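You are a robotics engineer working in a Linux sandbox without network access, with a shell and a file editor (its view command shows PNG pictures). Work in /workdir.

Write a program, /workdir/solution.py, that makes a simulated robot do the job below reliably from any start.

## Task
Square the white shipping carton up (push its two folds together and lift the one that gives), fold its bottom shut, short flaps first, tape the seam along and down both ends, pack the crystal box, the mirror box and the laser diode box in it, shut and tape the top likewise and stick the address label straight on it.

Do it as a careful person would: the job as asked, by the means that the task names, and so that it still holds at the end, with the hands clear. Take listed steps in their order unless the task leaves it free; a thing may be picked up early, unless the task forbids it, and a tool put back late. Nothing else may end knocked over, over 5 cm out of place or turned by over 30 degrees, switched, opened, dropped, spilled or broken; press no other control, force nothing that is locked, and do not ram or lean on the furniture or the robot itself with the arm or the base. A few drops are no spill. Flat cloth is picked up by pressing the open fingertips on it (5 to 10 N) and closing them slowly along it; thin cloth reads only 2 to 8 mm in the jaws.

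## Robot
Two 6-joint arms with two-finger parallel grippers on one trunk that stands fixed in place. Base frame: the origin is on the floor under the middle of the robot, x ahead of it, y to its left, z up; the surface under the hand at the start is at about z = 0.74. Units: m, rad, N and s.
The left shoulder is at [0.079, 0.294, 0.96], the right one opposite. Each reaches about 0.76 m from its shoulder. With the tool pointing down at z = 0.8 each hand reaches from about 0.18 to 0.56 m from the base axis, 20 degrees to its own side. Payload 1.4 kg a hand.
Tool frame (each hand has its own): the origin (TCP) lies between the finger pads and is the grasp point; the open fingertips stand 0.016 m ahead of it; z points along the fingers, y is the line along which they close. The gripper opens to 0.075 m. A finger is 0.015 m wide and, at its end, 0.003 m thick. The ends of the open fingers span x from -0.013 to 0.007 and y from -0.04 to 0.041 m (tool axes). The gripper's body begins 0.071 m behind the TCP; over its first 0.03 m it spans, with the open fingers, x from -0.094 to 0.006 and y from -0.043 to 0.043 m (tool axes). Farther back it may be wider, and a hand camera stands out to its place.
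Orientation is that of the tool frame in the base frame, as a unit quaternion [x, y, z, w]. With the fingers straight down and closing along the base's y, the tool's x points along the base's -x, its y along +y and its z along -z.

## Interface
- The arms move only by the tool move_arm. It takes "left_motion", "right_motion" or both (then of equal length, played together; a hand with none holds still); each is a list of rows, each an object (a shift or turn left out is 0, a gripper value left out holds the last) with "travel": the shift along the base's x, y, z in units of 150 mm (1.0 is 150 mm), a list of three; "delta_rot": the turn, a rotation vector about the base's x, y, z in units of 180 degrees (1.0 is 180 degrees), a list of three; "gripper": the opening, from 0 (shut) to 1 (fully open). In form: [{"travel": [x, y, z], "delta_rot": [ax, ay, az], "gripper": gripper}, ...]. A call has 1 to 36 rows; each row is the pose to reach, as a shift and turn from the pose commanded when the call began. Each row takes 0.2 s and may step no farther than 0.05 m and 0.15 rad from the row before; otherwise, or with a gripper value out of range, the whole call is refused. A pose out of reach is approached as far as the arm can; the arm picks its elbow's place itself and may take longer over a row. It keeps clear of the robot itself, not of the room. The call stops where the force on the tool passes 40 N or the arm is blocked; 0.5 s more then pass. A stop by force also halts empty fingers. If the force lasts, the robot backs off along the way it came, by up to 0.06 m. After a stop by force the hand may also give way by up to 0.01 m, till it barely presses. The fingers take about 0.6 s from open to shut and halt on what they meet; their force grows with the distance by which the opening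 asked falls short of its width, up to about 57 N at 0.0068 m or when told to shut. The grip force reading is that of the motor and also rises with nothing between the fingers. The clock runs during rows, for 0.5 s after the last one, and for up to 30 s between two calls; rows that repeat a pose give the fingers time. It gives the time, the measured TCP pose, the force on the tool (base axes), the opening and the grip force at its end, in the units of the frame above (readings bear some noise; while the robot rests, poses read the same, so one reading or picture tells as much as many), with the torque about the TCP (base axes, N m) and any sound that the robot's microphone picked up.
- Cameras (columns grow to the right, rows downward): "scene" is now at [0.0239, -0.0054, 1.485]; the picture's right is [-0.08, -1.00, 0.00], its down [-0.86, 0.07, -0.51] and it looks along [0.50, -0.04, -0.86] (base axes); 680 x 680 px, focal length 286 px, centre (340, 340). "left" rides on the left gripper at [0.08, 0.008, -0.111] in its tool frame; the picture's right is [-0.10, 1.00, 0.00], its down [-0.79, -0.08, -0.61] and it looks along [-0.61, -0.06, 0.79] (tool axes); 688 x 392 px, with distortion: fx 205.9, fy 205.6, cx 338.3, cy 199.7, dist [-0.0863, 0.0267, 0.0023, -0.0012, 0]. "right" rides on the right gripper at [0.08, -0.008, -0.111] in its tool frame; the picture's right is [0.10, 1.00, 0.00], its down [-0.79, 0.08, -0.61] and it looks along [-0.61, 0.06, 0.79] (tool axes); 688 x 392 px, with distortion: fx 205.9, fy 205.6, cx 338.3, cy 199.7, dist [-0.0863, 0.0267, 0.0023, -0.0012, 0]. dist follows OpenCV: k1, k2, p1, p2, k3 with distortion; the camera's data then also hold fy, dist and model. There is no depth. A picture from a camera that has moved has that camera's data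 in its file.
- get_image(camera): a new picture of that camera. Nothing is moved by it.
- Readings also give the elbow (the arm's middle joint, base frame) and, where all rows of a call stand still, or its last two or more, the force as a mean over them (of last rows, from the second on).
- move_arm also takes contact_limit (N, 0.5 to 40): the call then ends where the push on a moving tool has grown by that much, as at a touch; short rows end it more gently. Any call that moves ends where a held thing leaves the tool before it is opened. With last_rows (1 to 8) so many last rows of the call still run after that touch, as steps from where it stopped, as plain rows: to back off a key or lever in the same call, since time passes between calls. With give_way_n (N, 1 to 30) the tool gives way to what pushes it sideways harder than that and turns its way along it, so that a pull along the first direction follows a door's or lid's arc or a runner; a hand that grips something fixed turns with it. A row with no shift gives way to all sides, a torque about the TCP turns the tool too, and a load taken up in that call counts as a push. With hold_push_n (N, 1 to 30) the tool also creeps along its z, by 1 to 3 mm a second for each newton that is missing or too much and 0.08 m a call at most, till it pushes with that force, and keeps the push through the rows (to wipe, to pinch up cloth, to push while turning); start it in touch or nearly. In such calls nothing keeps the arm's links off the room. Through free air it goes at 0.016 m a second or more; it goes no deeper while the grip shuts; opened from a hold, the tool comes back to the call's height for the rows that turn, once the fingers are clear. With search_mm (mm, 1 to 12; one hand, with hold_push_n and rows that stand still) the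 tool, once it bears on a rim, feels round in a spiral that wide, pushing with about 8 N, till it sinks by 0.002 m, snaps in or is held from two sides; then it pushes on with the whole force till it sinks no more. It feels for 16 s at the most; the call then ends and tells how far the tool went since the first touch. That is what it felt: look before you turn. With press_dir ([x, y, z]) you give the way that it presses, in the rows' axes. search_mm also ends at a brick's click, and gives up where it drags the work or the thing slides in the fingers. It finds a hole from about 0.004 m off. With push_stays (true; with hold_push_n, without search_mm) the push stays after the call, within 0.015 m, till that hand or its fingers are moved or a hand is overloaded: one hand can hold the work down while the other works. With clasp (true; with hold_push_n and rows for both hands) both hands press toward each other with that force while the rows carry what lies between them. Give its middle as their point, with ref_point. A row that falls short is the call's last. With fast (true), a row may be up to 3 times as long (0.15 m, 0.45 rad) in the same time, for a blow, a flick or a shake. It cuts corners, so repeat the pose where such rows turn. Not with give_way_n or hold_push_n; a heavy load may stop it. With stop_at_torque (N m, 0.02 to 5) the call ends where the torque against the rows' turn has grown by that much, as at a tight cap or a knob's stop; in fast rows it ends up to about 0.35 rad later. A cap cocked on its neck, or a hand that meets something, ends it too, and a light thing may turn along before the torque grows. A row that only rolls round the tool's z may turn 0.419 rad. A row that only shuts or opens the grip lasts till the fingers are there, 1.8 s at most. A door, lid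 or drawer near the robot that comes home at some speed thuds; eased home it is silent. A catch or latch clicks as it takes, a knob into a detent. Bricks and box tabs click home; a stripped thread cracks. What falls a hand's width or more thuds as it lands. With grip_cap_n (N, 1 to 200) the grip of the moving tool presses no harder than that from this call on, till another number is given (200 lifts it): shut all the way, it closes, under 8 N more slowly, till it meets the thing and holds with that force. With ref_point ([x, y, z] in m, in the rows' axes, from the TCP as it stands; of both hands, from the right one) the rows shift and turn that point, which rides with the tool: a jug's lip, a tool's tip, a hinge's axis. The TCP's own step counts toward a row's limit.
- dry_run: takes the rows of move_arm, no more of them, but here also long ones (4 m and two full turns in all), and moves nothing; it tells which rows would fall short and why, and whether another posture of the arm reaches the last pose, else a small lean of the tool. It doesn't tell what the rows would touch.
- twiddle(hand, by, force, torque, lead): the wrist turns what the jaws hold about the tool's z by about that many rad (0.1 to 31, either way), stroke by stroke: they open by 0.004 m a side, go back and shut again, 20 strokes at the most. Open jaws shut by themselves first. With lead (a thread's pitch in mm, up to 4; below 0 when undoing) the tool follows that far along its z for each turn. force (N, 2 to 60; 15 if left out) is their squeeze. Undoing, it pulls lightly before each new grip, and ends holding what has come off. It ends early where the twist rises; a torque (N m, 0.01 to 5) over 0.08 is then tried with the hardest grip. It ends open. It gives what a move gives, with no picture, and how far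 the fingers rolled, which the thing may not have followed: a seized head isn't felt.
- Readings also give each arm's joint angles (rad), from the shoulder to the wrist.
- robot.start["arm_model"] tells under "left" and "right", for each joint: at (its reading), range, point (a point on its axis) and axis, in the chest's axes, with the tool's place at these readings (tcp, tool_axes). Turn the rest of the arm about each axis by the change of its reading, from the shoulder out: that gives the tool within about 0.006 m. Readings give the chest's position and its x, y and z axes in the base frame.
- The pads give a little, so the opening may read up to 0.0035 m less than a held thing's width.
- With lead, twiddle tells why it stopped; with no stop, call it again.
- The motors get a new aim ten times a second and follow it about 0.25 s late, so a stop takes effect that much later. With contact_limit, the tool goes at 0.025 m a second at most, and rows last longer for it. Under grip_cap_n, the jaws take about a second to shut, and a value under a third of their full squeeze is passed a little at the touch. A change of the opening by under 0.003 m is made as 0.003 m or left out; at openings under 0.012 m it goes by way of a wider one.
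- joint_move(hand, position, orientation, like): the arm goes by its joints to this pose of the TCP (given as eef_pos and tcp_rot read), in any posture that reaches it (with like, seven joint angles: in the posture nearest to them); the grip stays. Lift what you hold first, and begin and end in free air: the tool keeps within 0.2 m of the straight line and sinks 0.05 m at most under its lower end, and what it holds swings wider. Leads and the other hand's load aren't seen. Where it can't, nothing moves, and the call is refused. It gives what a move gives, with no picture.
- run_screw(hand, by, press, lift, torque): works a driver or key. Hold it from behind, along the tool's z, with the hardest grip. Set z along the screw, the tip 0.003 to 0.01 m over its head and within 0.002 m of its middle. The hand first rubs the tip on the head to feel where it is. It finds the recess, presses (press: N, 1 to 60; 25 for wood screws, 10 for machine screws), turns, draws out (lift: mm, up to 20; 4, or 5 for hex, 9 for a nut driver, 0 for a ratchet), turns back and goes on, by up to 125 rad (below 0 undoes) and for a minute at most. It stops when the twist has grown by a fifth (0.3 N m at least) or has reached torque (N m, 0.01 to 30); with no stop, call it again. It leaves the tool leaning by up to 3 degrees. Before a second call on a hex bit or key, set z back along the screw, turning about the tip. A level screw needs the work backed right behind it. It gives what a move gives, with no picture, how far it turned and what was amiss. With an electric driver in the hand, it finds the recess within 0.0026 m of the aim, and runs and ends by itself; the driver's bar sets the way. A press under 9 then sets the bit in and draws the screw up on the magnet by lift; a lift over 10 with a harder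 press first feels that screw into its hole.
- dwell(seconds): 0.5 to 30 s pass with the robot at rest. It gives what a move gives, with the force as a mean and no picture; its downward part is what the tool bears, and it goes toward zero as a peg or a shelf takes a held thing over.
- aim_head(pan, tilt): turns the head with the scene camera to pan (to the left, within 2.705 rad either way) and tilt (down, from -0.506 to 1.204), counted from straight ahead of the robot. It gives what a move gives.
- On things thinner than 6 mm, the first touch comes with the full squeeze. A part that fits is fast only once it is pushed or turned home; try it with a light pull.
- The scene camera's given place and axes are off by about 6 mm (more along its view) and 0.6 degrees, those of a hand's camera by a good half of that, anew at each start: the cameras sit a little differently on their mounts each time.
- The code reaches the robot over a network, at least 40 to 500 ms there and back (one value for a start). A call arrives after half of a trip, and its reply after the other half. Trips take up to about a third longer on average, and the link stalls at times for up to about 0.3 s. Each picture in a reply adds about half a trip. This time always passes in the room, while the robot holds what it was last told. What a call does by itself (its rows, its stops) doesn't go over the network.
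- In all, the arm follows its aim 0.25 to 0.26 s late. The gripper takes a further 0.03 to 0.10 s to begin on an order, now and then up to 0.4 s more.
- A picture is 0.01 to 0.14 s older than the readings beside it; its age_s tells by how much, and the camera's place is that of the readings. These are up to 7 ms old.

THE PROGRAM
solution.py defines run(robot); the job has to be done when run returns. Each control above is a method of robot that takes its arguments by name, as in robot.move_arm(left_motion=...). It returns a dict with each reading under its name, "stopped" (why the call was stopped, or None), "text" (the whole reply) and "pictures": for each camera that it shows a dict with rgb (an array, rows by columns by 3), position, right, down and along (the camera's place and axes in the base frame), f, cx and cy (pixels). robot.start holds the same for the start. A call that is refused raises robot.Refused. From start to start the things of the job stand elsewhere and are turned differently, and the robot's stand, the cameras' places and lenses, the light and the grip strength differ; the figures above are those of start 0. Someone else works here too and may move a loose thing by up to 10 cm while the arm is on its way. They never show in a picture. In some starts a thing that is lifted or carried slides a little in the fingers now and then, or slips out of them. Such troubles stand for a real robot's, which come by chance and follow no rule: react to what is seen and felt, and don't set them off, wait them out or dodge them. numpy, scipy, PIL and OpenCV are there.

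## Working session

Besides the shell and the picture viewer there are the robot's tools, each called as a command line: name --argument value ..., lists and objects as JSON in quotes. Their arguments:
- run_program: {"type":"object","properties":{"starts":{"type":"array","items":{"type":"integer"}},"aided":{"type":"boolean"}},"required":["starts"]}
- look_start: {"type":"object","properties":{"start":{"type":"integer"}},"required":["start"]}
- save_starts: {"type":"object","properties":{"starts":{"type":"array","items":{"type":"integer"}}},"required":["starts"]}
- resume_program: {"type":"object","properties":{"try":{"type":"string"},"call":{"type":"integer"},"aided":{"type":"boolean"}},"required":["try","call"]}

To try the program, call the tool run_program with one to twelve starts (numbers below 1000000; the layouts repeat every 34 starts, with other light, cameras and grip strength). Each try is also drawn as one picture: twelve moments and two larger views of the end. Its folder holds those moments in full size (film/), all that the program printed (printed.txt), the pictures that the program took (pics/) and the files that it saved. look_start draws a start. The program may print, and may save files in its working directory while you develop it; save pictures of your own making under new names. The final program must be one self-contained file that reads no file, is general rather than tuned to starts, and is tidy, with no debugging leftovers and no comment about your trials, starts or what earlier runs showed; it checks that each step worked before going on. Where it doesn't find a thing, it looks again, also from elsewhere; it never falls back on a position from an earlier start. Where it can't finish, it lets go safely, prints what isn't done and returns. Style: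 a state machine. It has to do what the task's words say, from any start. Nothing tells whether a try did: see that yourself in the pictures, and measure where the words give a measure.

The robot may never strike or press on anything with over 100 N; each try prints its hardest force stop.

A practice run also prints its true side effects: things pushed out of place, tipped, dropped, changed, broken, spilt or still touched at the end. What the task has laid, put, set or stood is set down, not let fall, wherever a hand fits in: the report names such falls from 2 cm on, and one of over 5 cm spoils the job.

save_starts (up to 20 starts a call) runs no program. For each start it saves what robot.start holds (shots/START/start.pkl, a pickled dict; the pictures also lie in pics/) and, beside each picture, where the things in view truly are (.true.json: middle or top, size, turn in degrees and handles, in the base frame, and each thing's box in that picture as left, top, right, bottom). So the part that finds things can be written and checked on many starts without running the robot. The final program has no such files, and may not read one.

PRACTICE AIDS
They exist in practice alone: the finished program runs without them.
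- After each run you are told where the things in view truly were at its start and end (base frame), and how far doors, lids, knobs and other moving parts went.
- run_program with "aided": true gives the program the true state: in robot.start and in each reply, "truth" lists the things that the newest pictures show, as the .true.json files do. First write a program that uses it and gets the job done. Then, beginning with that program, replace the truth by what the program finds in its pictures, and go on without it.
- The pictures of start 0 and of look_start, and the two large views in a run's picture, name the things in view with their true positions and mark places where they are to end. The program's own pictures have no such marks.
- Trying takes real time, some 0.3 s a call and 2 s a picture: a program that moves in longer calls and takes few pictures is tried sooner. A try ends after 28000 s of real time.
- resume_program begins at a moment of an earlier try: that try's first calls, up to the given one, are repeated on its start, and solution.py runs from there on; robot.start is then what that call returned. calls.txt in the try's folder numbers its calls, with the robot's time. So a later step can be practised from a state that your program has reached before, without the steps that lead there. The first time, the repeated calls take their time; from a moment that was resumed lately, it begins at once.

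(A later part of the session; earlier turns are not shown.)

```bash
cd /workdir; ls runs/04[2-6]_start20/pics/*.png | sed 's/runs\///; s/_start20\/pics//; s/.png//' | tr '\n' ' '; for r in 042 043 044; do echo "# $r"; grep -v "^\[\|T:" runs/${r}_start20/printed.txt | cut -c1-125 | tail -19; done
```

```text
042/216_right 042/217_scene 042/220_left 042/223_left 042/225_left 042/229_left 042/230_scene 042/232_left 042/233_scene 043/216_right 043/217_scene 043/223_left 043/225_left 043/228_left 043/231_left 043/232_scene 043/237_left 043/239_left 043/240_scene 044/241_scene 044/242_scene 044/246_scene 044/249_left 044/253_left 044/254_scene 044/257_left 044/260_left 044/261_scene 044/264_left 044/266_left 044/268_left 044/269_scene 044/271_left 044/272_scene 045/242_scene 045/243_scene 045/247_scene 045/251_left 045/255_left 045/256_scene 045/259_left 045/262_left 045/263_scene 045/266_left 045/268_left 045/270_left 045/271_scene 045/273_left 045/274_scene 046/277_scene 046/280_scene 046/282_left 046/284_left 046/286_right 046/288_right # 042
-0.16 0.06 100 0 0 [  11. -160.   72.] [-0. -3.  0.] [ 0.1 -1.5 -5.2] []
-0.09 0.06 90 0 0 [ 11. -85.  73.] [ 1. -3.  0.] [ 0.5  0.  -4.5] []
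-0.09 0.029 90 3 0 [ -2. -89.  29.] [-0.  1.  0.] [-0.1 -0.7  0.1] []
-0.09 0.029 90 8 0 [ -6. -92.  25.] [-1.  2.  0.] [ 0.3 -1.2  2.2] ['heard']
!! 400.0 -0.09,0.029,90 stopped in row 18 (right hand): the arm was blocked; the commanded pose is now the measured one
-0.09 0.029 90 14 0 [ -4. -85.  32.] [1. 1. 1.] [-0.2 -0.3  0.5] ['heard', 'stops so far']
!! 405.2 -0.06,0.029,90 stopped in row 17 (right hand): the arm was blocked; the commanded pose is now the measured one
-0.06 0.029 90 14 0 [ -6. -78.  30.] [-3.  1. -1.] [ 0.1 -0.8  0. ] ['stops so far']
!! 409.8 -0.02,0.029,90 stopped in row 16 (right hand): the arm was blocked; the commanded pose is now the measured one
-0.02 0.029 90 14 0 [ -7. -66.  31.] [-7.  1. -3.] [-0.3 -0.4 -0.8] ['heard', 'stops so far']
-0.02 0.07 90 0 0 [  1. -19.  70.] [ 0. -1.  1.] [ 1.1  0.7 -2.8] ['stops so far']
# 043
-0.16 0.06 100 0 0 [   8. -159.   68.] [ 0. -2.  1.] [-0.8 -1.  -5.6]  C[0.326, -0.074, 0.866] 
-0.095 0.06 90 0 0 [  8. -91.  66.] [ 1. -2.  0.] [-0.3 -1.4 -3.2]  C[0.326, -0.074, 0.866] 
-0.095 0.029 90 3 0 [ -1. -94.  28.] [-0.  1.  0.] [0.  0.1 0.1]  C[0.327, -0.074, 0.866] 
-0.095 0.029 90 5 0 [ -2. -96.  27.] [-0.  1.  0.] [1.1 1.3 1.2] rip C[0.327, -0.074, 0.866] 
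-0.085 0.029 90 5 -1 [ -5. -76.  27.] [1. 1. 1.] [-0.1 -2.1 -0.8] rip C[0.327, -0.074, 0.866] 
-0.07 0.029 90 5 -2 [ -8. -42.  28.] [4. 1. 3.] [ 0.3 -1.7  0.8] rip C[0.327, -0.074, 0.866] 
-0.07 0.029 90 7 -2 [ -9. -43.  26.] [4. 2. 3.] [-0.1  0.1  2.9]  C[0.327, -0.074, 0.866] 
-0.05 0.029 90 7 -3 [-13. -11.  27.] [5. 2. 5.] [ 0.5 -2.3  0.5] rip C[0.327, -0.074, 0.866] 
-0.02 0.029 90 7 -3 [-11.  22.  27.] [6. 2. 5.] [ 2.  -2.   3.3] rip C[0.327, -0.074, 0.866] 
-0.0 0.029 105 7 -3 [-17.  30.  27.] [3. 3. 4.] [1.4 0.7 1.2]  C[0.326, -0.074, 0.866] 
-0.0 0.029 115 7 -3 [-21.  26.  26.] [3. 3. 5.] [1.1 2.1 4.2]  C[0.325, -0.074, 0.866] 
-0.0 0.029 125 7 -3 [-24.  22.  24.] [2. 3. 5.] [-0.6  0.4  3.4]  C[0.325, -0.074, 0.866] 
-0.0 0.029 135 7 -3 [-25.  17.  27.] [-2.  0.  7.] [-1.5  1.5  5.7]  C[0.328, -0.074, 0.866] 
-0.0 0.07 120 0 0 [ 6.  6. 84.] [ 2. -2.  1.] [-0.8 -0.7 -5.7]  C[0.326, -0.074, 0.866] 
# 044
0.1 0.025 50 5 0 [ -46. -106.  -19.] [ 25.   6. -15.] [  4.9 -12.4  -5.2]  C[0.325, -0.072, 0.866] 
!! 440.5 0.115,0.02,40 ['right hand out of reach, approached as far as the arm can: row 1 (row 1: the arm would meet the othe
0.115 0.02 40 4 0 [ -46. -106.  -19.] [ 35.   5. -16.] [  4.9 -12.1  -4.5]  C[0.325, -0.072, 0.866] 
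!! 441.5 0.125,0.0,30 ['right hand out of reach, approached as far as the arm can: row 1 (row 1: the arm would meet the other
0.125 0.0 30 1 0 [ -46. -106.  -19.] [ 44.   4. -16.] [  4.7 -11.2  -5.3]  C[0.325, -0.072, 0.866] 
!! 443.1 0.125,-0.02,25 ['right hand out of reach, approached as far as the arm can: row 1 (row 1: the arm would meet the oth
0.125 -0.02 25 0 0 [ -46. -105.  -19.] [ 49.   3. -17.] [  5.1 -12.2  -5.2]  C[0.325, -0.072, 0.866] 
!! 444.1 0.125,-0.045,20 ['right hand out of reach, approached as far as the arm can: row 1 (row 1: the arm would meet the ot
0.125 -0.045 20 0 0 [ -46. -105.  -19.] [ 54.   2. -17.] [  4.9 -11.   -4.6]  C[0.325, -0.072, 0.866] 
!! 446.0 0.135,-0.045,35 ['right hand out of reach, approached as far as the arm can: row 1 (row 1: the arm would meet the ot
0.135 -0.045 35 0 0 [ -46. -105.  -19.] [ 39.   4. -16.] [  4.4 -11.4  -4.4]  C[0.325, -0.072, 0.866] 
!! 447.1 0.14,-0.045,50 ['right hand out of reach, approached as far as the arm can: row 1 (row 1: the arm would meet the oth
0.14 -0.045 50 0 0 [ -46. -105.  -19.] [ 25.   6. -15.] [  5.1 -11.6  -4.3]  C[0.325, -0.072, 0.866] 
!! 448.6 0.15,-0.045,65 ['right hand out of reach, approached as far as the arm can: row 1 (row 1: the arm would meet the oth
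0.15 -0.045 65 0 0 [ -46. -105.  -19.] [ 10.   8. -14.] [  4.8 -11.2  -4.1]  C[0.325, -0.072, 0.866] 
!! 450.0 0.16,-0.045,80 ['right hand out of reach, approached as far as the arm can: row 1 (row 1: the arm would meet the oth
0.16 -0.045 80 0 0 [ -46. -105.  -19.] [ -5.  10. -13.] [  4.2 -12.4  -4.8]  C[0.325, -0.071, 0.866] 
!! 451.9 0.2,0.05,80 ['right hand out of reach, approached as far as the arm can: row 1 (row 1: the arm would meet the other 
0.2 0.05 80 0 0 [ -46. -105.  -19.] [ -5.  10. -13.] [  4.  -11.9  -4.5]  C[0.325, -0.071, 0.866] 
```

```bash
cd /workdir; ls; ls src dev; wc -l src/*.py
```

```text
__pycache__
dev
pics
runs
shots
solution.py
src
start0
tab.py
dev:
aid.py
b.sh
build.py
cal1.py
cal2.py
cam.py
cm.py
core.py
dv.py
e1.py
e10.py
e11.py
e12.py
e13.py
e14.py
e15.py
e16.py
e17.py
e18.py
e19.py
e2.py
e20.py
e21.py
e3.py
e4.py
e5.py
e6.py
e7.py
e8.py
e9.py
flip.py
gun.py
harness.py
hc.py
hc10.py
hc2.py
hc3.py
hc4.py
hc5.py
hc6.py
hc7.py
hc8.py
hc9.py
k.py
lg.sh
mk.sh
mkr.sh
mock.py
pf.py
pv.py
r1.py
s1.py
s2.py
scan.sh
sheet.py
tables.pkl
tables.py
tp.py
vt.py
x1.py
zl.py

src:
00_base.py
10_kin.py
20_arms.py
30_view.py
40_things.py
50_hands.py
60_job.py
   77 src/00_base.py
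   62 src/10_kin.py
  169 src/20_arms.py
  206 src/30_view.py
  191 src/40_things.py
   80 src/50_hands.py
  344 src/60_job.py
 1129 total
```

```bash
cd /workdir; cat src/00_base.py src/10_kin.py src/20_arms.py
```

```text
"""Sets up a shipping carton, packs three boxes in it, tapes it shut and labels it, with two arms.

Lengths are in metres and angles in degrees, except joint angles (rad). The carton's own frame has
x across the seam (away from the robot), y along the seam (to the left) and z up.
"""
import cv2
import numpy as np
from scipy.optimize import least_squares
from scipy.spatial.transform import Rotation

X, Y, Z = np.eye(3)
TABLE = .74


def unit(v):
    return np.asarray(v, float) / np.linalg.norm(v)


def cap(v, most):
    return v * min(1., most / max(np.linalg.norm(v), 1e-9))


def wrap(angle, period=360.):
    return (angle + period / 2) % period - period / 2


def sin(angle):
    return np.sin(np.radians(angle))


def cos(angle):
    return np.cos(np.radians(angle))


def turn(rotvec):
    return Rotation.from_rotvec(rotvec).as_matrix()


def rotvec(R):
    return Rotation.from_matrix(R).as_rotvec()


def rot(axis, angle):
    return turn(unit(axis) * np.radians(angle))


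def heading(v):
    return np.degrees(np.arctan2(v[1], v[0]))


def ori(yaw=0., pitch=0., roll=0.):
    """A tool orientation: the fingers point down, tipped by pitch toward the heading yaw, and rolled."""
    return rot(Z, yaw) @ rot(Y, 180 - pitch) @ rot(Z, roll)


class Frame:
    """A place on or over the table with a heading; calling it turns local coordinates into base ones."""

    def __init__(self, x, y, yaw, z=TABLE):
        self.p, self.yaw, self.R = np.array([x, y, z], float), float(yaw), rot(Z, yaw)

    def __call__(self, x, y=None, z=0.):
        return self.p + np.asarray(x if y is None else [x, y, z], float) @ self.R.T

    def local(self, points):
        return (np.asarray(points) - self.p) @ self.R

    def raised(self, height):
        return Frame(*self.p[:2], self.yaw, self.p[2] + height)

    def off(self, other):
        return np.linalg.norm((self.p - other.p)[:2])

    @property
    def pose(self):
        return np.array([self.p[0], self.p[1], self.yaw])


# ---------------------------------------------------------------- the arms' geometry

HANDS = ('left', 'right')
SIDE = {'left': 1., 'right': -1.}
OTHER = {'left': 'right', 'right': 'left'}
LIMITS = np.array([[-2.5, 2.5], [-1.536, 2.059], [.464, 3.054], [-1.536, 1.536], [-1.536, 1.536], [-2.059, 2.059]])
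STIFFNESS = np.array([80., 80., 80., 6.3, 6.3, 6.3])
UPPER_ARM, FOREARM, WRIST, ELBOW_SET = .264, .25224, .074, .24018
STRETCH = .513
WRIST_TO_TCP = np.array([.044, 0, .1662])
OPEN = .075
TIP = np.array([0, 0, .016])


def shoulder(hand):
    return np.array([.06, .3 * SIDE[hand], .96])


def joints(hand, p, R):
    """The six joint angles for a tool pose. Where it is too far, the elbow reads less than straight."""
    w = p - R @ WRIST_TO_TCP - shoulder(hand)
    swing = np.arctan2(w[1], w[0])
    c, s = np.cos(swing), np.sin(swing)
    A = np.array([[c, s, 0], [-s, c, 0], [0, 0, 1]]) @ R
    dip = np.arctan2(-A[2, 2], A[0, 2])
    u, v = np.hypot(w[0], w[1]) - .02 - WRIST * np.cos(dip), w[2] + WRIST * np.sin(dip)
    far = np.hypot(u, v)
    d = np.clip(far, .03, STRETCH)
    lift = np.pi / 2 - np.arctan2(v, u) - np.arccos((UPPER_ARM ** 2 + d * d - FOREARM ** 2) / (2 * UPPER_ARM * d))
    bend = np.pi - np.arccos((UPPER_ARM ** 2 + FOREARM ** 2 - d * d) / (2 * UPPER_ARM * FOREARM)) + ELBOW_SET
    under = np.array([-np.sin(dip), 0, -np.cos(dip)])
    return np.array([swing, lift, bend - 10 * max(far - STRETCH, 0), dip - lift - bend + np.pi / 2,
                     np.arcsin(np.clip(A[1, 2], -1, 1)), np.arctan2(-under @ A[:, 1], under @ A[:, 0])])


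def tool_pose(hand, q):
    """The tool pose at these joint angles."""
    swing, lift, bend, pitch, yaw, roll = q
    dip, fore = pitch + lift + bend - np.pi / 2, lift + bend - ELBOW_SET
    u = .02 + UPPER_ARM * np.sin(lift) + FOREARM * np.sin(fore) + WRIST * np.cos(dip)
    v = UPPER_ARM * np.cos(lift) + FOREARM * np.cos(fore) - WRIST * np.sin(dip)
    A = turn(swing * Z)
    R = A @ turn((np.pi / 2 + dip) * Y) @ turn(-yaw * X) @ turn(roll * Z)
    return shoulder(hand) + A @ [u, 0, v] + R @ WRIST_TO_TCP, R


def sag(hand, p, R, loads):
    """How far the soft joints give at a pose under loads, each a (point, force on the tool)."""
    q = joints(hand, p, R)
    p, R = tool_pose(hand, q)
    torque = np.zeros(6)
    for i, nudge in enumerate(1e-4 * np.eye(6)):
        p1, R1 = tool_pose(hand, q + nudge)
        torque[i] = sum((p1 + R1 @ R.T @ (point - p) - point) @ force for point, force in loads) / 1e-4
    return torque / STIFFNESS


def at(point, R, grip=None, local=TIP):
    """The waypoint that brings a point of the tool to a place."""
    return np.asarray(point, float) - R @ np.asarray(local, float), R, grip


def pushing(hand, way, force, local=TIP):
    """The waypoint with the lead by which a point of the tool exerts a force there."""
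    return (*way, None)[:3] + (sag(hand, way[0], way[1], [(way[0] + way[1] @ local, force)]),)


class Failed(Exception):
    """A step did not work out."""


class Arms:
    """Moves the arms through waypoints (position, orientation, opening, lead); None keeps a value.

    Waypoints are true poses: error holds how far each arm's joints and foot are from their readings.
    The joints are soft, so each arm is aimed beyond its waypoint by a lead, which takes up loads.
    """

    def __init__(self, robot):
        self.robot, self.last = robot, robot.start
        self.error = {h: np.zeros(9) for h in HANDS}
        self.aim = {h: self.reading(h) for h in HANDS}
        self.goal = dict(self.aim)
        self.lead = {h: np.zeros(6) for h in HANDS}
        self.grip = {h: None for h in HANDS}
        self.heard = ''

    def reading(self, hand):
        return np.array(self.last[hand + '_eef_pos']), Rotation.from_quat(self.last[hand + '_tcp_rot']).as_matrix()

    def pose(self, hand):
        p, R = tool_pose(hand, joints(hand, *self.reading(hand)) + self.error[hand][:6])
        return p + self.error[hand][6:], R

    def angles(self, hand, p, R, *_):
        """What the joints read at a true pose."""
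        return joints(hand, p - self.error[hand][6:], R) - self.error[hand][:6]

    def margin(self, hand, path):
        """How far (rad) the joints stay from their limits along a path; negative where it is out of reach."""
        q = np.array([self.angles(hand, *way) for way in path])
        return min((q - LIMITS[:, 0]).min(), (LIMITS[:, 1] - q).min())

    def easiest(self, hand, paths, enough=.12):
        """The first of the paths that the arm can follow with ease, or else the one that comes nearest to that."""
        return max(paths, key=lambda path: min(self.margin(hand, path), enough))

    def point(self, hand, local):
        p, R = self.pose(hand)
        return p + R @ local

    def miss(self, *hands):
        """How far the hands are, at most, from their last waypoints."""
        return max(np.linalg.norm(self.pose(h)[0] - self.goal[h][0]) for h in hands)

    def gap(self, hand):
        return self.last[hand + '_finger_gap']

    def push(self, hand, local=(0, 0, 0)):
        """The force that a point of the tool exerts, judged by how far the joints stay behind their aim."""
        p, R = self.pose(hand)
        behind = joints(hand, *self.aim[hand]) - joints(hand, *self.reading(hand))
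        per_newton = np.column_stack([sag(hand, p, R, [(p + R @ local, axis)]) for axis in (X, Y, Z)])
        weight = np.sqrt(STIFFNESS)
        return np.linalg.lstsq(per_newton * weight[:, None], behind * weight, rcond=None)[0]

    def rest(self, seconds):
        self.last = self.robot.dwell(seconds=seconds)

    def move(self, speed=.035, spin=.12, hold=0, by_joints=False, squeeze=None, **paths):
        """Plays the paths of one or both hands together, waypoint by waypoint. The speeds are per row of 0.2 s."""
        rows = {h: [] for h in paths}
        for i in range(max(map(len, paths.values()))):
            legs = {h: self._leg(h, path[min(i, len(path) - 1)], by_joints) for h, path in paths.items()}
            count = max(self._count(leg, speed, spin) for leg, _ in legs.values())
            for h, (leg, grip) in legs.items():
                rows[h] += [(*leg(k / count), grip) for k in range(1, count + 1)]
        for h in rows:
            rows[h] += [rows[h][-1]] * hold
        self._send(rows, {} if squeeze is None else {'grip_cap_n': squeeze})

    def _leg(self, hand, way, by_joints):
        """The aim as a function of the progress toward a waypoint, and the opening to ask for on the way."""
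        (p0, R0), lead0 = self.goal[hand], self.lead[hand]
        p, R, grip, lead = *way, *(None, None, None, np.zeros(6))[len(way):]
        p, R = p0 if p is None else np.asarray(p, float), R0 if R is None else R
        q0, q1, twist = self.angles(hand, p0, R0), self.angles(hand, p, R), rotvec(R @ R0.T)

        def leg(t):
            q = q0 + t * (q1 - q0) if by_joints else self.angles(hand, p0 + t * (p - p0), turn(t * twist) @ R0)
            return tool_pose(hand, np.clip(q + lead0 + t * (lead - lead0), LIMITS[:, 0] + .015, LIMITS[:, 1] - .015))

        self.goal[hand], self.lead[hand] = (p, R), lead
        self.grip[hand] = self.grip[hand] if grip is None else grip
        return leg, self.grip[hand]

    @staticmethod
    def _count(leg, speed, spin):
        poses = [leg(t) for t in np.linspace(0, 1, 7)]
        return int(1 + sum(max(np.linalg.norm(b[0] - a[0]) / speed, np.linalg.norm(rotvec(b[1] @ a[1].T)) / spin)
                           for a, b in zip(poses, poses[1:])))

    def _send(self, rows, options):
        """Sends the rows in as many calls as it takes, with steps put in where one would be too long."""
        rows, interrupted = list(zip(*([(h, *row) for row in hand_rows] for h, hand_rows in rows.items()))), 0
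        self.heard = ''
        while rows:
            now, call, sent = dict(self.aim), {}, 0
            for _ in range(36):
                if sent == len(rows):
                    break
                steps = [(p - now[h][0], rotvec(R @ now[h][1].T)) for h, p, R, _ in rows[sent]]
                parts = int(1 + max(max(np.linalg.norm(s) / .049, np.linalg.norm(t) / .147) for s, t in steps))
                for (h, _, _, grip), (shift, twist) in zip(rows[sent], steps):
                    now[h] = now[h][0] + shift / parts, turn(twist / parts) @ now[h][1]
                    row = {'travel': ((now[h][0] - self.aim[h][0]) / .15).tolist(),
                           'delta_rot': (rotvec(now[h][1] @ self.aim[h][1].T) / np.pi).tolist()}
                    call.setdefault(h + '_motion', []).append(row if grip is None else {**row, 'gripper': grip / OPEN})
                sent += parts == 1
            self.last = self.robot.move_arm(**call, **options)
            self.heard += str(self.last.get('heard', ''))
            stop = self.last['stopped'] or ' '.join(k for k in self.last if 'out of reach' in k)
            if not stop:
                self.aim, rows = now, rows[sent:]
                continue
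            moved = [h for h, *_ in rows[0]]
            self.aim.update({h: self.reading(h) for h in moved})
            if 'held thing' in stop and interrupted < 2:
                rows = rows[min(range(sent or 1), key=lambda i: sum(
                    np.linalg.norm(p - self.aim[h][0]) for h, p, _, _ in rows[i])):]
                interrupted += 1
                continue
            self.slacken(*moved)
            raise Failed(f'the arm was stopped ({stop})')

    def slacken(self, *hands):
        """Takes where the hands are as their waypoints, so that the next move eases off from there."""
        for h in hands:
            self.goal[h] = self.pose(h)
            self.lead[h] = joints(h, *self.aim[h]) - joints(h, *self.reading(h))

    def track(self, most=12., again=0, speed=.015, spin=.08, **paths):
        """Follows the paths against resistance, adding to the lead what each waypoint is missed by.

        No hand is led to push with more than about `most` newtons.
        """
        for i in range(max(map(len, paths.values())) + again):
            lead = {}
            for h in paths:
                lead[h] = self.lead[h]
                if i:
                    lead[h] = lead[h] + .8 * (self.angles(h, *self.goal[h]) - joints(h, *self.reading(h)))
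                    lead[h] = np.clip(lead[h] * min(1., most / max(np.linalg.norm(self.push(h)), 1e-6)), -.3, .3)
            self.move(speed, spin, **{h: [(*path[min(i, len(path) - 1)], None)[:3] + (lead[h],)] for h, path in paths.items()})

    def shift(self, speed=.03, **shifts):
        """Moves hands from where they are by the given shifts, one after the other, and drops their leads."""
        self.slacken(*shifts)
        self.move(speed, **{h: [(self.goal[h][0] + s,) for s in np.reshape(shift, (-1, 3))] for h, shift in shifts.items()})

    def fingers(self, hand, grip, squeeze=None):
        self.move(hold=2, squeeze=squeeze, **{hand: [(None, None, grip, self.lead[hand])]})

    def resync(self, *hands):
        """At rest in free air the hands are where they are aimed; this clears what a stop has left over."""
        for h in hands:
            p, R = self.reading(h)
            if np.linalg.norm(p - self.aim[h][0]) > .008 or np.linalg.norm(rotvec(R @ self.aim[h][1].T)) > .035:
                self.aim[h] = p, R
                self.slacken(h)
```

```bash
cd /workdir; cat src/30_view.py src/40_things.py
```

```text
# ---------------------------------------------------------------- seeing

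def ramp(value, low, high):
    return np.clip((value - low) / (high - low), 0, 1)


def sample(image, uv):
    flat = np.asarray(uv, np.float32).reshape(-1, np.shape(uv)[-2], 2)
    out = cv2.remap(image, flat[..., 0], flat[..., 1], cv2.INTER_LINEAR, borderMode=cv2.BORDER_CONSTANT)
    return out.reshape(np.shape(uv)[:-1] + image.shape[2:])


def block(x, y, z):
    """The corners of a box with the given ranges; a single number is a half width."""
    x, y = ((-v, v) if np.isscalar(v) else v for v in (x, y))
    return np.array([[a, b, c] for a in x for b in y for c in z], float)


def disc(x, y, radius, heights):
    return np.array([[x + radius * cos(a), y + radius * sin(a), z] for a in range(0, 360, 20) for z in heights])


class Part:
    """A convex part of a thing, told by the colours inside and outside its outline.

    Where the outline runs inside the hull of `hidden`, something may cover it, and it isn't used.
    """

    def __init__(self, corners, inside, outside, hidden=None):
        self.corners, self.inside, self.outside, self.hidden = corners, inside, outside, hidden


def camera_pose(shot, mount):
    """The place and axes of a camera that is shifted and turned by mount from where it is said to be."""
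    R = Rotation.from_matrix(np.column_stack([shot[k] for k in ('right', 'down', 'along')])).as_matrix()
    return np.array(shot['position']) + R @ mount[:3], R @ turn(mount[3:])


class View:
    """A picture with its camera."""

    def __init__(self, shot, p, R):
        self.shot, self.rgb, self.p, self.R = shot, np.asarray(shot['rgb'], np.float32), p, R
        self.focal = np.array([shot['f'], shot.get('fy', shot['f'])], float)
        self.centre = np.array([shot['cx'], shot['cy']], float) - .5
        self.dist = np.array(shot.get('dist', np.zeros(5)), float)
        self.colours = {}

    def as_from(self, p, R):
        """Moves points so that they show in this view as they would from another place and axes."""
        return lambda points: self.p + (points - p) @ R @ self.R.T

    def px(self, points):
        c = (np.asarray(points) - self.p) @ self.R
        xy = c[..., :2] / np.maximum(c[..., 2:], 1e-3)
        if self.dist.any():
            k1, k2, p1, p2, k3 = self.dist
            x, y = xy[..., 0], xy[..., 1]
            r2 = x * x + y * y
            k = 1 + r2 * (k1 + r2 * (k2 + r2 * k3))
            xy = np.stack([x * k + 2 * p1 * x * y + p2 * (r2 + 2 * x * x), y * k + p1 * (r2 + 2 * y * y) + 2 * p2 * x * y], -1)
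        return xy * self.focal + self.centre

    def ground(self, uv, z):
        """The points at height z that are seen at these pixels."""
        K = np.array([[self.focal[0], 0, self.centre[0]], [0, self.focal[1], self.centre[1]], [0, 0, 1]])
        xy = cv2.undistortPoints(np.asarray(uv, float).reshape(-1, 1, 2), K, self.dist).reshape(-1, 2)
        rays = np.column_stack([xy, np.ones(len(xy))]) @ self.R.T
        return self.p + rays * ((z - self.p[2]) / rays[:, 2:])

    def sort_colours(self, white, wood):
        """Makes a map from 0 to 1 for each colour that matters, given how the card and the table look."""
        r, g, b = np.moveaxis((self.rgb + 4) / (white + 4), 2, 0)
        wr, wg, wb = (wood + 4) / (white + 4)
        pale = np.log(b / r / (wb / wr)) / np.log(wr / wb)
        tint = np.log(g / r) - (1 - np.clip(pale, -1, 1)) * np.log(wg / wr)
        neutral = ramp(pale, .35, .65) * ramp(pale, 1.6, 1.35) * ramp(abs(tint), .25, .15)
        self.colours = {
            'white': neutral * ramp(g, .42, .54),
            'dark': ramp(pale, .4, .65) * ramp(np.maximum(np.maximum(r, g), b), .5, .38) * ramp(abs(tint), .35, .2),
            'wood': ramp(pale, .6, .35) * ramp(abs(tint), .3, .2) * ramp(r / wr, .3, .45),
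            'bare': ramp(abs(pale), .3, .2) * ramp(abs(tint), .12, .07) * ramp(r / wr, .55, .68),
            'tape': ramp(pale, .2, -.15) * ramp(g / r, .35, .45) * ramp(r, .25, .35),
            'red': ramp(g / r, .56, .42) * ramp(b / g, .5, .7) * ramp(r, .15, .25),
            'green': ramp(g / np.maximum(r, b), 1.15, 1.4),
            'blue': ramp(b / np.maximum(r, g), 1.2, 1.5) * ramp(b, .2, .3),
            'any': np.ones_like(r)}
        self.colours = {k: v.astype(np.float32) for k, v in self.colours.items()}
        return self

    def map(self, colour):
        return 1 - self.colours[colour[4:]] if colour.startswith('not ') else self.colours[colour]

    def share(self, colour, points):
        """How much of the points, given in the base frame, shows this colour."""
        return float(sample(self.map(colour), self.px(points)).mean())

    def outline(self, part, place, spacing=4.):
        """Points on the part's outline, in its own frame, and the outward directions in the picture."""
        if ((place(part.corners) - self.p) @ self.R[:, 2]).min() < .01:
            return np.zeros((0, 3)), np.zeros((0, 2))
        uv = self.px(place(part.corners))
        hull = cv2.convexHull(uv.astype(np.float32), returnPoints=False)[:, 0]
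        ends = np.roll(hull, -1)
        along = np.concatenate([[0], np.cumsum(np.linalg.norm(uv[ends] - uv[hull], axis=1))])
        stations = np.linspace(0, along[-1], int(np.clip(along[-1] / spacing, 24, 140)), endpoint=False) + .3
        edge = np.searchsorted(along, stations) - 1
        t = ((stations - along[edge]) / np.diff(along)[edge])[:, None]
        a, b = part.corners[hull[edge]], part.corners[ends[edge]]
        points = a + t * (b - a)
        here = self.px(place(points))
        normals = (self.px(place(points + .01 * (b - a))) - here)[:, ::-1] * [1, -1]
        normals /= np.linalg.norm(normals, axis=1)[:, None]
        normals *= np.sign(((here - uv.mean(0)) * normals).sum(1))[:, None]
        free = ((here > 0) & (here < self.rgb.shape[1::-1])).all(1)
        if part.hidden is not None:
            cover = cv2.convexHull(self.px(place(part.hidden)).astype(np.float32))
            free &= [cv2.pointPolygonTest(cover, tuple(map(float, q)), False) < 0 for q in here + 1.5 * normals]
        return points[free], normals[free]

    def edges(self, part, uv, normals, reach):
        """For each outline point, the part's edge within reach along the normal, and whether there is one."""
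        steps = np.arange(-reach - 2.5, reach + 2.51, .5)
        lines = uv[:, None] + steps[None, :, None] * normals[:, None]
        across = normals[:, None, ::-1] * [1, -1]
        rgb = sum(sample(self.rgb, lines + k * across) for k in (-1, 0, 1)) / 3
        strength = np.linalg.norm(rgb[:, 7:-3] - rgb[:, 3:-7], axis=2)
        if self.colours:
            inside, outside = sample(self.map(part.inside), lines), sample(self.map(part.outside), lines)
            fitting = np.maximum(inside[:, :-10], inside[:, 2:-8]) * np.maximum(outside[:, 10:], outside[:, 8:-2])
        else:
            fitting = np.ones_like(strength)
        steps, best = steps[5:-5], (strength * fitting).argmax(1)
        peak = np.take_along_axis(strength, best[:, None], 1)
        weight = np.maximum(strength - .6 * peak, 0) * (abs(steps - steps[best][:, None]) < 1.6)
        offset = (weight * steps).sum(1) / (weight.sum(1) + 1e-9)
        found = (peak[:, 0] > 12) & (fitting[np.arange(len(best)), best] > .4) & (abs(offset) < reach - .4)
        return uv + offset[:, None] * normals, found

    def locate(self, parts, near, radius, turns, step=.008, gap=3.):
        """Finds a thing that stands within radius of a place, turned by one of the angles from it.

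        Gives its frame and the share of its outline that was found.
        """
        grid = np.arange(-radius, radius + 1e-9, step)
        shifts = np.array([[x, y, 0] for x in grid for y in grid if np.hypot(x, y) <= radius + step])
        soft = {k: cv2.blur(self.map(k), (3, 3)) for part in parts for k in (part.inside, part.outside)}
        candidates = []
        for angle in turns:
            frame, score = Frame(*near.p[:2], near.yaw + angle), np.zeros(len(shifts))
            for part in parts:
                points, normals = self.outline(part, frame, 9.)
                if len(points):
                    uv = self.px(frame(points) + shifts[:, None])
                    score += (sample(soft[part.inside], uv - gap * normals) * sample(soft[part.outside], uv + gap * normals)).sum(1)
            candidates.append((score.max(), frame.pose + shifts[score.argmax()]))
        candidates.sort(key=lambda c: -c[0])
        pose, share = max((fit([(self, parts, lambda v: Frame(*v))], guess, [.03, .03, 15]) for _, guess in candidates[:3]),
                          key=lambda fitted: fitted[1])
        return Frame(*pose), share

    def patches(self, colour, z, least_area):
        """The middles, at height z, of the patches of a colour that lie within the arms' range, largest first."""
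        count, _, stats, middles = cv2.connectedComponentsWithStats((self.colours[colour] > .5).astype(np.uint8))
        found = []
        for size, middle in zip(stats[1:, cv2.CC_STAT_AREA], middles[1:]):
            point = self.ground(middle, z)[0]
            area = size * ((point - self.p) @ self.R[:, 2]) ** 2 / self.focal.prod()
            if area > least_area and min(np.linalg.norm((point - shoulder(h))[:2]) for h in HANDS) < .75:
                found.append((area, point))
        return sorted(found, key=lambda patch: -patch[0])



def fit(cases, guess, spread, reaches=(6, 4, 2.5)):
    """Refines the numbers for which, in each case (view, parts, place), place(numbers) lays the parts on their edges.

    Gives the numbers and the share of the outlines that was found.
    """
    values, spread, share = np.array(guess, float), np.array(spread, float), 0.
    for reach in reaches:
        seen, total = [], 0
        for view, parts, place in cases:
            marked, placed = [np.zeros((0, 7))], place(values)
            for part in parts:
                points, normals = view.outline(part, placed)
                if len(points):
                    marks, found = view.edges(part, view.px(placed(points)), normals, reach)
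                    marked.append(np.column_stack([points, normals, marks])[found])
                total += len(points)
            seen.append(np.concatenate(marked))
        if sum(map(len, seen)) < 6:
            return values, 0.

        def misses(v):
            return np.concatenate([((view.px(place(v)(s[:, :3])) - s[:, 5:]) * s[:, 3:5]).sum(1)
                                   for (view, _, place), s in zip(cases, seen)])

        def costs(v):
            miss = misses(v) * 6 / reach
            return np.append(np.sign(miss) * np.sqrt(np.log1p(miss ** 2)), (v - guess) / spread)

        values = least_squares(costs, values, x_scale=spread, max_nfev=20).x
        share = np.sum(abs(misses(values)) < 1.2) / total
    return values, share

# ---------------------------------------------------------------- the things

PLATFORM = block((-.0705, .1555), .4047, (.893,))
LONG, WIDE, WALL, FLAP = .1115, .078, .051, .075
BOXES = {'mirror box': ('red', (.05, .05, .035)), 'laser diode box': ('blue', (.065, .045, .03)),
         'crystal box': ('green', (.085, .04, .035))}
FLAT_HALF, FLAT_SHIFT = np.array([.1268, .1833]), .0745
FLAT = [Part(block(*FLAT_HALF, (.0075,)) - block(0, FLAT_HALF[1], (0,))[:, 1:2] * .016 * Z, 'white', 'wood')]
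FINGERS = [np.array([[.005, -.001, .016], [.005, .0025, .016], [-.035, 0, -.02], [.006, .0095, -.02]]) * [1, side, 1]
           + side * OPEN / 2 * Y for side in (1, -1)]
HAND_SHAPE = np.array([[x, side * y, z] for side in (1, -1) for x, y, z in (
    (.007, .041, .016), (-.013, .041, .016), (.006, .05, -.02), (-.045, .04, -.02), (.006, .064, -.055),
    (-.07, .042, -.045), (-.094, .043, -.071), (-.094, 0, -.071), (.095, .02, -.1))])
GUN_SHAPE = block((-.06, .25), (-.045, .085), (0, .058))
FEEDER_SHAPE = block((-.06, .085), .06, (0, .076))
GUN = [Part(block((-.058, .07), (-.008, .012), (.013, .041)), 'red', 'not red'),
       Part(disc(.13, .029, .039, (.05,)), 'red', 'not red')]
LABEL_HALF, LABEL_HEIGHT = np.array([.057, .038]), .075
FEEDER = [Part(block((-.06, .055), LABEL_HALF[1], (LABEL_HEIGHT,)), 'white', 'not white'),
          Part(block((-.025, .083), .059, (0, .071)), 'dark', 'wood', block(*LABEL_HALF + .007, (LABEL_HEIGHT,)))]


def box_parts(name):
    colour, (length, width, height) = BOXES[name]
    return [Part(block(length / 2, width / 2, (0, height)), colour, 'not ' + colour)]


def lying_parts(bottom_shut):
    """The carton on a long wall, with its bottom toward -x."""
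    return [Part(block((-WALL - (.003 if bottom_shut else FLAP), WALL + FLAP), LONG, (.002, 2 * WIDE - .002)), 'white', 'wood')]


def standing_parts(rim, flaps):
    """The carton with its upper hinges at height rim; its upper flaps are 'up', 'shut' or 'loose'."""
    body, whole = block(WIDE, LONG, (0, rim)), block(WIDE, LONG, (0, rim + FLAP))
    return [Part(whole if flaps == 'up' else body, 'white', 'wood', whole if flaps == 'loose' else None)]


def carry(p, R, old, new):
    """Where a pose gets to that rides with a tool from its old pose to a new one."""
    return new[0] + new[1] @ old[1].T @ (p - old[0]), new[1] @ old[1].T @ R


class Eyes:
    """Takes pictures. The scene camera is trued on the robot's own platform, and the hands on what that camera sees."""

    def __init__(self, robot, arms):
        self.robot, self.arms, self.white, self.wood = robot, arms, None, None
        self.mount = {camera: np.zeros(6) for camera in ('scene', *HANDS)}

    def look(self, camera='scene'):
        shot = self.robot.get_image(camera=camera)['pictures'][camera]
        p, R = camera_pose(shot, self.mount[camera])
        if camera in HANDS:
            p, R = carry(p, R, self.arms.reading(camera), self.arms.pose(camera))
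        view = View(shot, p, R)
        return view if self.white is None else view.sort_colours(self.white, self.wood)

    def true_hand(self, hand, lookouts, landmarks):
        """Finds the arm's error and its camera's mount from how the landmarks and the fingers look from several poses."""
        cases = []
        for way in lookouts:
            self.arms.move(by_joints=True, hold=1, **{hand: [(*way, OPEN)]})
            view, (p, R) = self.look(hand), self.arms.reading(hand)

            def room(v, view=view, said=(p, R), q=joints(hand, p, R)):
                place, axes = tool_pose(hand, q + v[:6])
                return view.as_from(*carry(*camera_pose(view.shot, v[9:]), said, (place + v[6:9], axes)))

            cases += [(view, landmarks, room), (view, [Part(p + finger @ R.T, 'dark', 'not dark') for finger in FINGERS],
                                                lambda v, view=view: view.as_from(*camera_pose(view.shot, v[9:])))]
        values, share = fit(cases, np.zeros(15), np.repeat([.015, .07, .015, .004, .005], 3), (30, 18, 12, 8, 5, 3, 2.5))
        if share < .22:
            raise Failed(f"the {hand} hand's pictures don't agree with the scene camera's")
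        self.arms.error[hand], self.mount[hand] = values[:9], values[9:]
        self.arms.slacken(hand)

    def true_scene(self):
        """Finds the scene camera's mount and learns the colours of the card and the table; gives the picture it took."""
        self.white = None
        view = self.look()
        mount, share = fit([(view, [Part(PLATFORM, 'any', 'any')], lambda v: view.as_from(*camera_pose(view.shot, v)))],
                           np.zeros(6), [.006, .006, .012, .01, .01, .01], (12, 6, 3, 2.5))
        if share > .45:
            self.mount['scene'], view = mount, View(view.shot, *camera_pose(view.shot, mount))
        spots = np.array([[x, y, TABLE] for x in np.arange(.3, .58, .01) for y in np.arange(-.45, .3, .01)])
        rgb = sample(view.rgb, view.px(spots))
        r, g, b = rgb.T + 1
        wood = rgb[(b < .6 * r) & (g > .55 * r) & (g < .88 * r)]
        white = rgb[(b > .66 * r) & (b < 1.1 * r) & (g > np.median(wood[:, 1]))] if len(wood) else []
        if min(len(wood), len(white)) < 20:
            raise Failed('the table with the carton is not in view')
        self.white, self.wood = np.median(white, axis=0), np.median(wood, axis=0)
        return view.sort_colours(self.white, self.wood)


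def find_flat(view):
    """The flat carton's middle, its x across the flaps and its y toward the upper layer's short panel."""
    found = [view.locate(FLAT, Frame(*point[:2], 0), .06, range(0, 180, 6), .012, 4.)
             for _, point in view.patches('white', TABLE, .02)[:4]]
    if not found or max(share for _, share in found) < .6:
        found.append(view.locate(FLAT, Frame(.42, -.15, 0), .25, range(0, 180, 6), .012, 4.))
    frame, share = max(found, key=lambda f: f[1])
    if share < .35:
        return None
    slit = []
    for side in (1, -1):
        strip = [[x, side * y, .01] for y in np.arange(.018, .052, .002) for x in np.r_[-.115:-.06:.006, .06:.115:.006]]
        grey = sample(view.rgb, view.px(frame(strip)))[:, 1].reshape(17, -1).mean(1)
        slit.append(np.median(grey) - grey.min())
    guess = [*frame.p[:2], wrap(frame.yaw + (0 if slit[0] > slit[1] else 180))]
    return Frame(*fit([(view, FLAT, lambda v: Frame(*v))], guess, [.03, .03, 15], (3, 2.5))[0])


def find_tube(view, near, bottom_shut=False):
    """The carton lying on a long wall: the middle of that wall, and the angle to which the end walls are raised."""
    def place(v):
        return lambda points: Frame(*v[:3])(points + points[:, 2:] * [0, -cos(v[3]), sin(v[3]) - 1])

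    parts = lying_parts(bottom_shut)
    start, _ = view.locate(parts, near, .11, range(-24, 25, 6), .01, 4.)
    values, share = max((fit([(view, parts, place)], [*start.pose + [0, .1 * cos(a), 0], a], [.03, .03, 15, 20], (9, 6, 4, 2.5))
                         for a in (70, 88)), key=lambda fitted: fitted[1])
    return (Frame(*values[:3]), values[3]) if share > .4 else None


def find_carton(view, near, rim, flaps):
    """The middle of the standing carton."""
    frame, share = view.locate(standing_parts(rim, flaps), near, .11, range(-24, 25, 6), .008, 3.)
    return frame if share > .3 else None


def find_box(view, name, gun):
    colour, (length, width, height) = BOXES[name]
    found = [view.locate(box_parts(name), Frame(*point[:2], 0), .03, range(0, 180, 10), .004, 1.5)
             for area, point in view.patches(colour, TABLE + .7 * height, 2e-4)
             if area < 2 * length * width and np.linalg.norm(gun.local(point) * [.45, 1, 0] - [.025, .01, 0]) > .06][:5]
    frame, share = max(found, key=lambda f: f[1], default=(None, 0))
    return frame if share > .5 else None


def find_gun(view):
    """The middle of the tape gun's handle, with x toward its head."""
    found = [view.locate(GUN, Frame(*point[:2], 0), .05, range(0, 360, 8), .007, 2.)
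             for _, point in view.patches('red', TABLE + .04, .0012)[:3]]
    frame, share = max(found, key=lambda f: f[1], default=(None, 0))
    return frame if share > .45 else None


def find_label(view):
    """The label on its feeder, with x from its free end into the feeder."""
    found = [view.locate(FEEDER, Frame(*point[:2], 0), .03, range(0, 360, 8), .005, 2.)
             for area, point in view.patches('white', TABLE + LABEL_HEIGHT, .002) if area < .015][:5]
    frame, share = max(found, key=lambda f: f[1], default=(None, 0))
    return frame if share > .45 else None



def refine(view, parts, frame, least=.35):
    """The frame of a thing that is expected at about this one, or None if it isn't there."""
    pose, share = fit([(view, parts, lambda v: Frame(*v))], frame.pose, [.015, .015, 8], (14, 8, 4, 2.5))
    return Frame(*pose) if share > least and Frame(*pose).off(frame) < .025 else None


def free_table(view, movable):
    """Gives a function that tells how far points are from the table's edges and from whatever stands on it.

    What lies within the movable sets of corners counts as bare table.
    """
    shades = np.log(cv2.GaussianBlur(view.rgb, (0, 0), 1.2) + 8)
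    even = np.linalg.norm(cv2.morphologyEx(shades, cv2.MORPH_GRADIENT, np.ones((3, 3))), axis=2) < .15
    _, labels = cv2.connectedComponents((even & (view.colours['bare'] > .4)).astype(np.uint8), connectivity=4)
    grid = np.stack(np.meshgrid(np.arange(-.4, 1., .005), np.arange(-1., .8, .005), [TABLE], indexing='ij'), -1)[:, :, 0]
    pixels = np.clip(view.px(grid).round().astype(int), 0, np.array(labels.shape[::-1]) - 1)
    near = labels[pixels[130:220, 100:260, 1], pixels[130:220, 100:260, 0]]
    bare = (labels == np.bincount(near[near > 0]).argmax()).astype(np.uint8)
    table = cv2.fillConvexPoly(np.zeros_like(bare), cv2.convexHull(cv2.findNonZero(bare)), 1)
    for corners in movable:
        hull = cv2.convexHull(view.px(corners).astype(np.int32))
        cv2.polylines(cv2.fillConvexPoly(bare, hull, 1), [hull], True, 1, 18)
    bare = cv2.morphologyEx(bare, cv2.MORPH_CLOSE, np.ones((5, 5))) & table
    distance = .005 * cv2.distanceTransform(bare[pixels[..., 1], pixels[..., 0]], cv2.DIST_L2, 5)
    return lambda points: sample(distance, ((np.reshape(points, (-1, 3)) - grid[0, 0]) / .005)[:, 1::-1])


def clearance(path, solids):
    """How far the open hand stays from solids, each a frame and its corners, at the waypoints of a path."""
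    points = np.concatenate([p + HAND_SHAPE @ R.T for p, R, *_ in path])
    return min((np.maximum(corners.min(0) - frame.local(points), frame.local(points) - corners.max(0)).max(1).min()
                for frame, corners in solids), default=1.)
```

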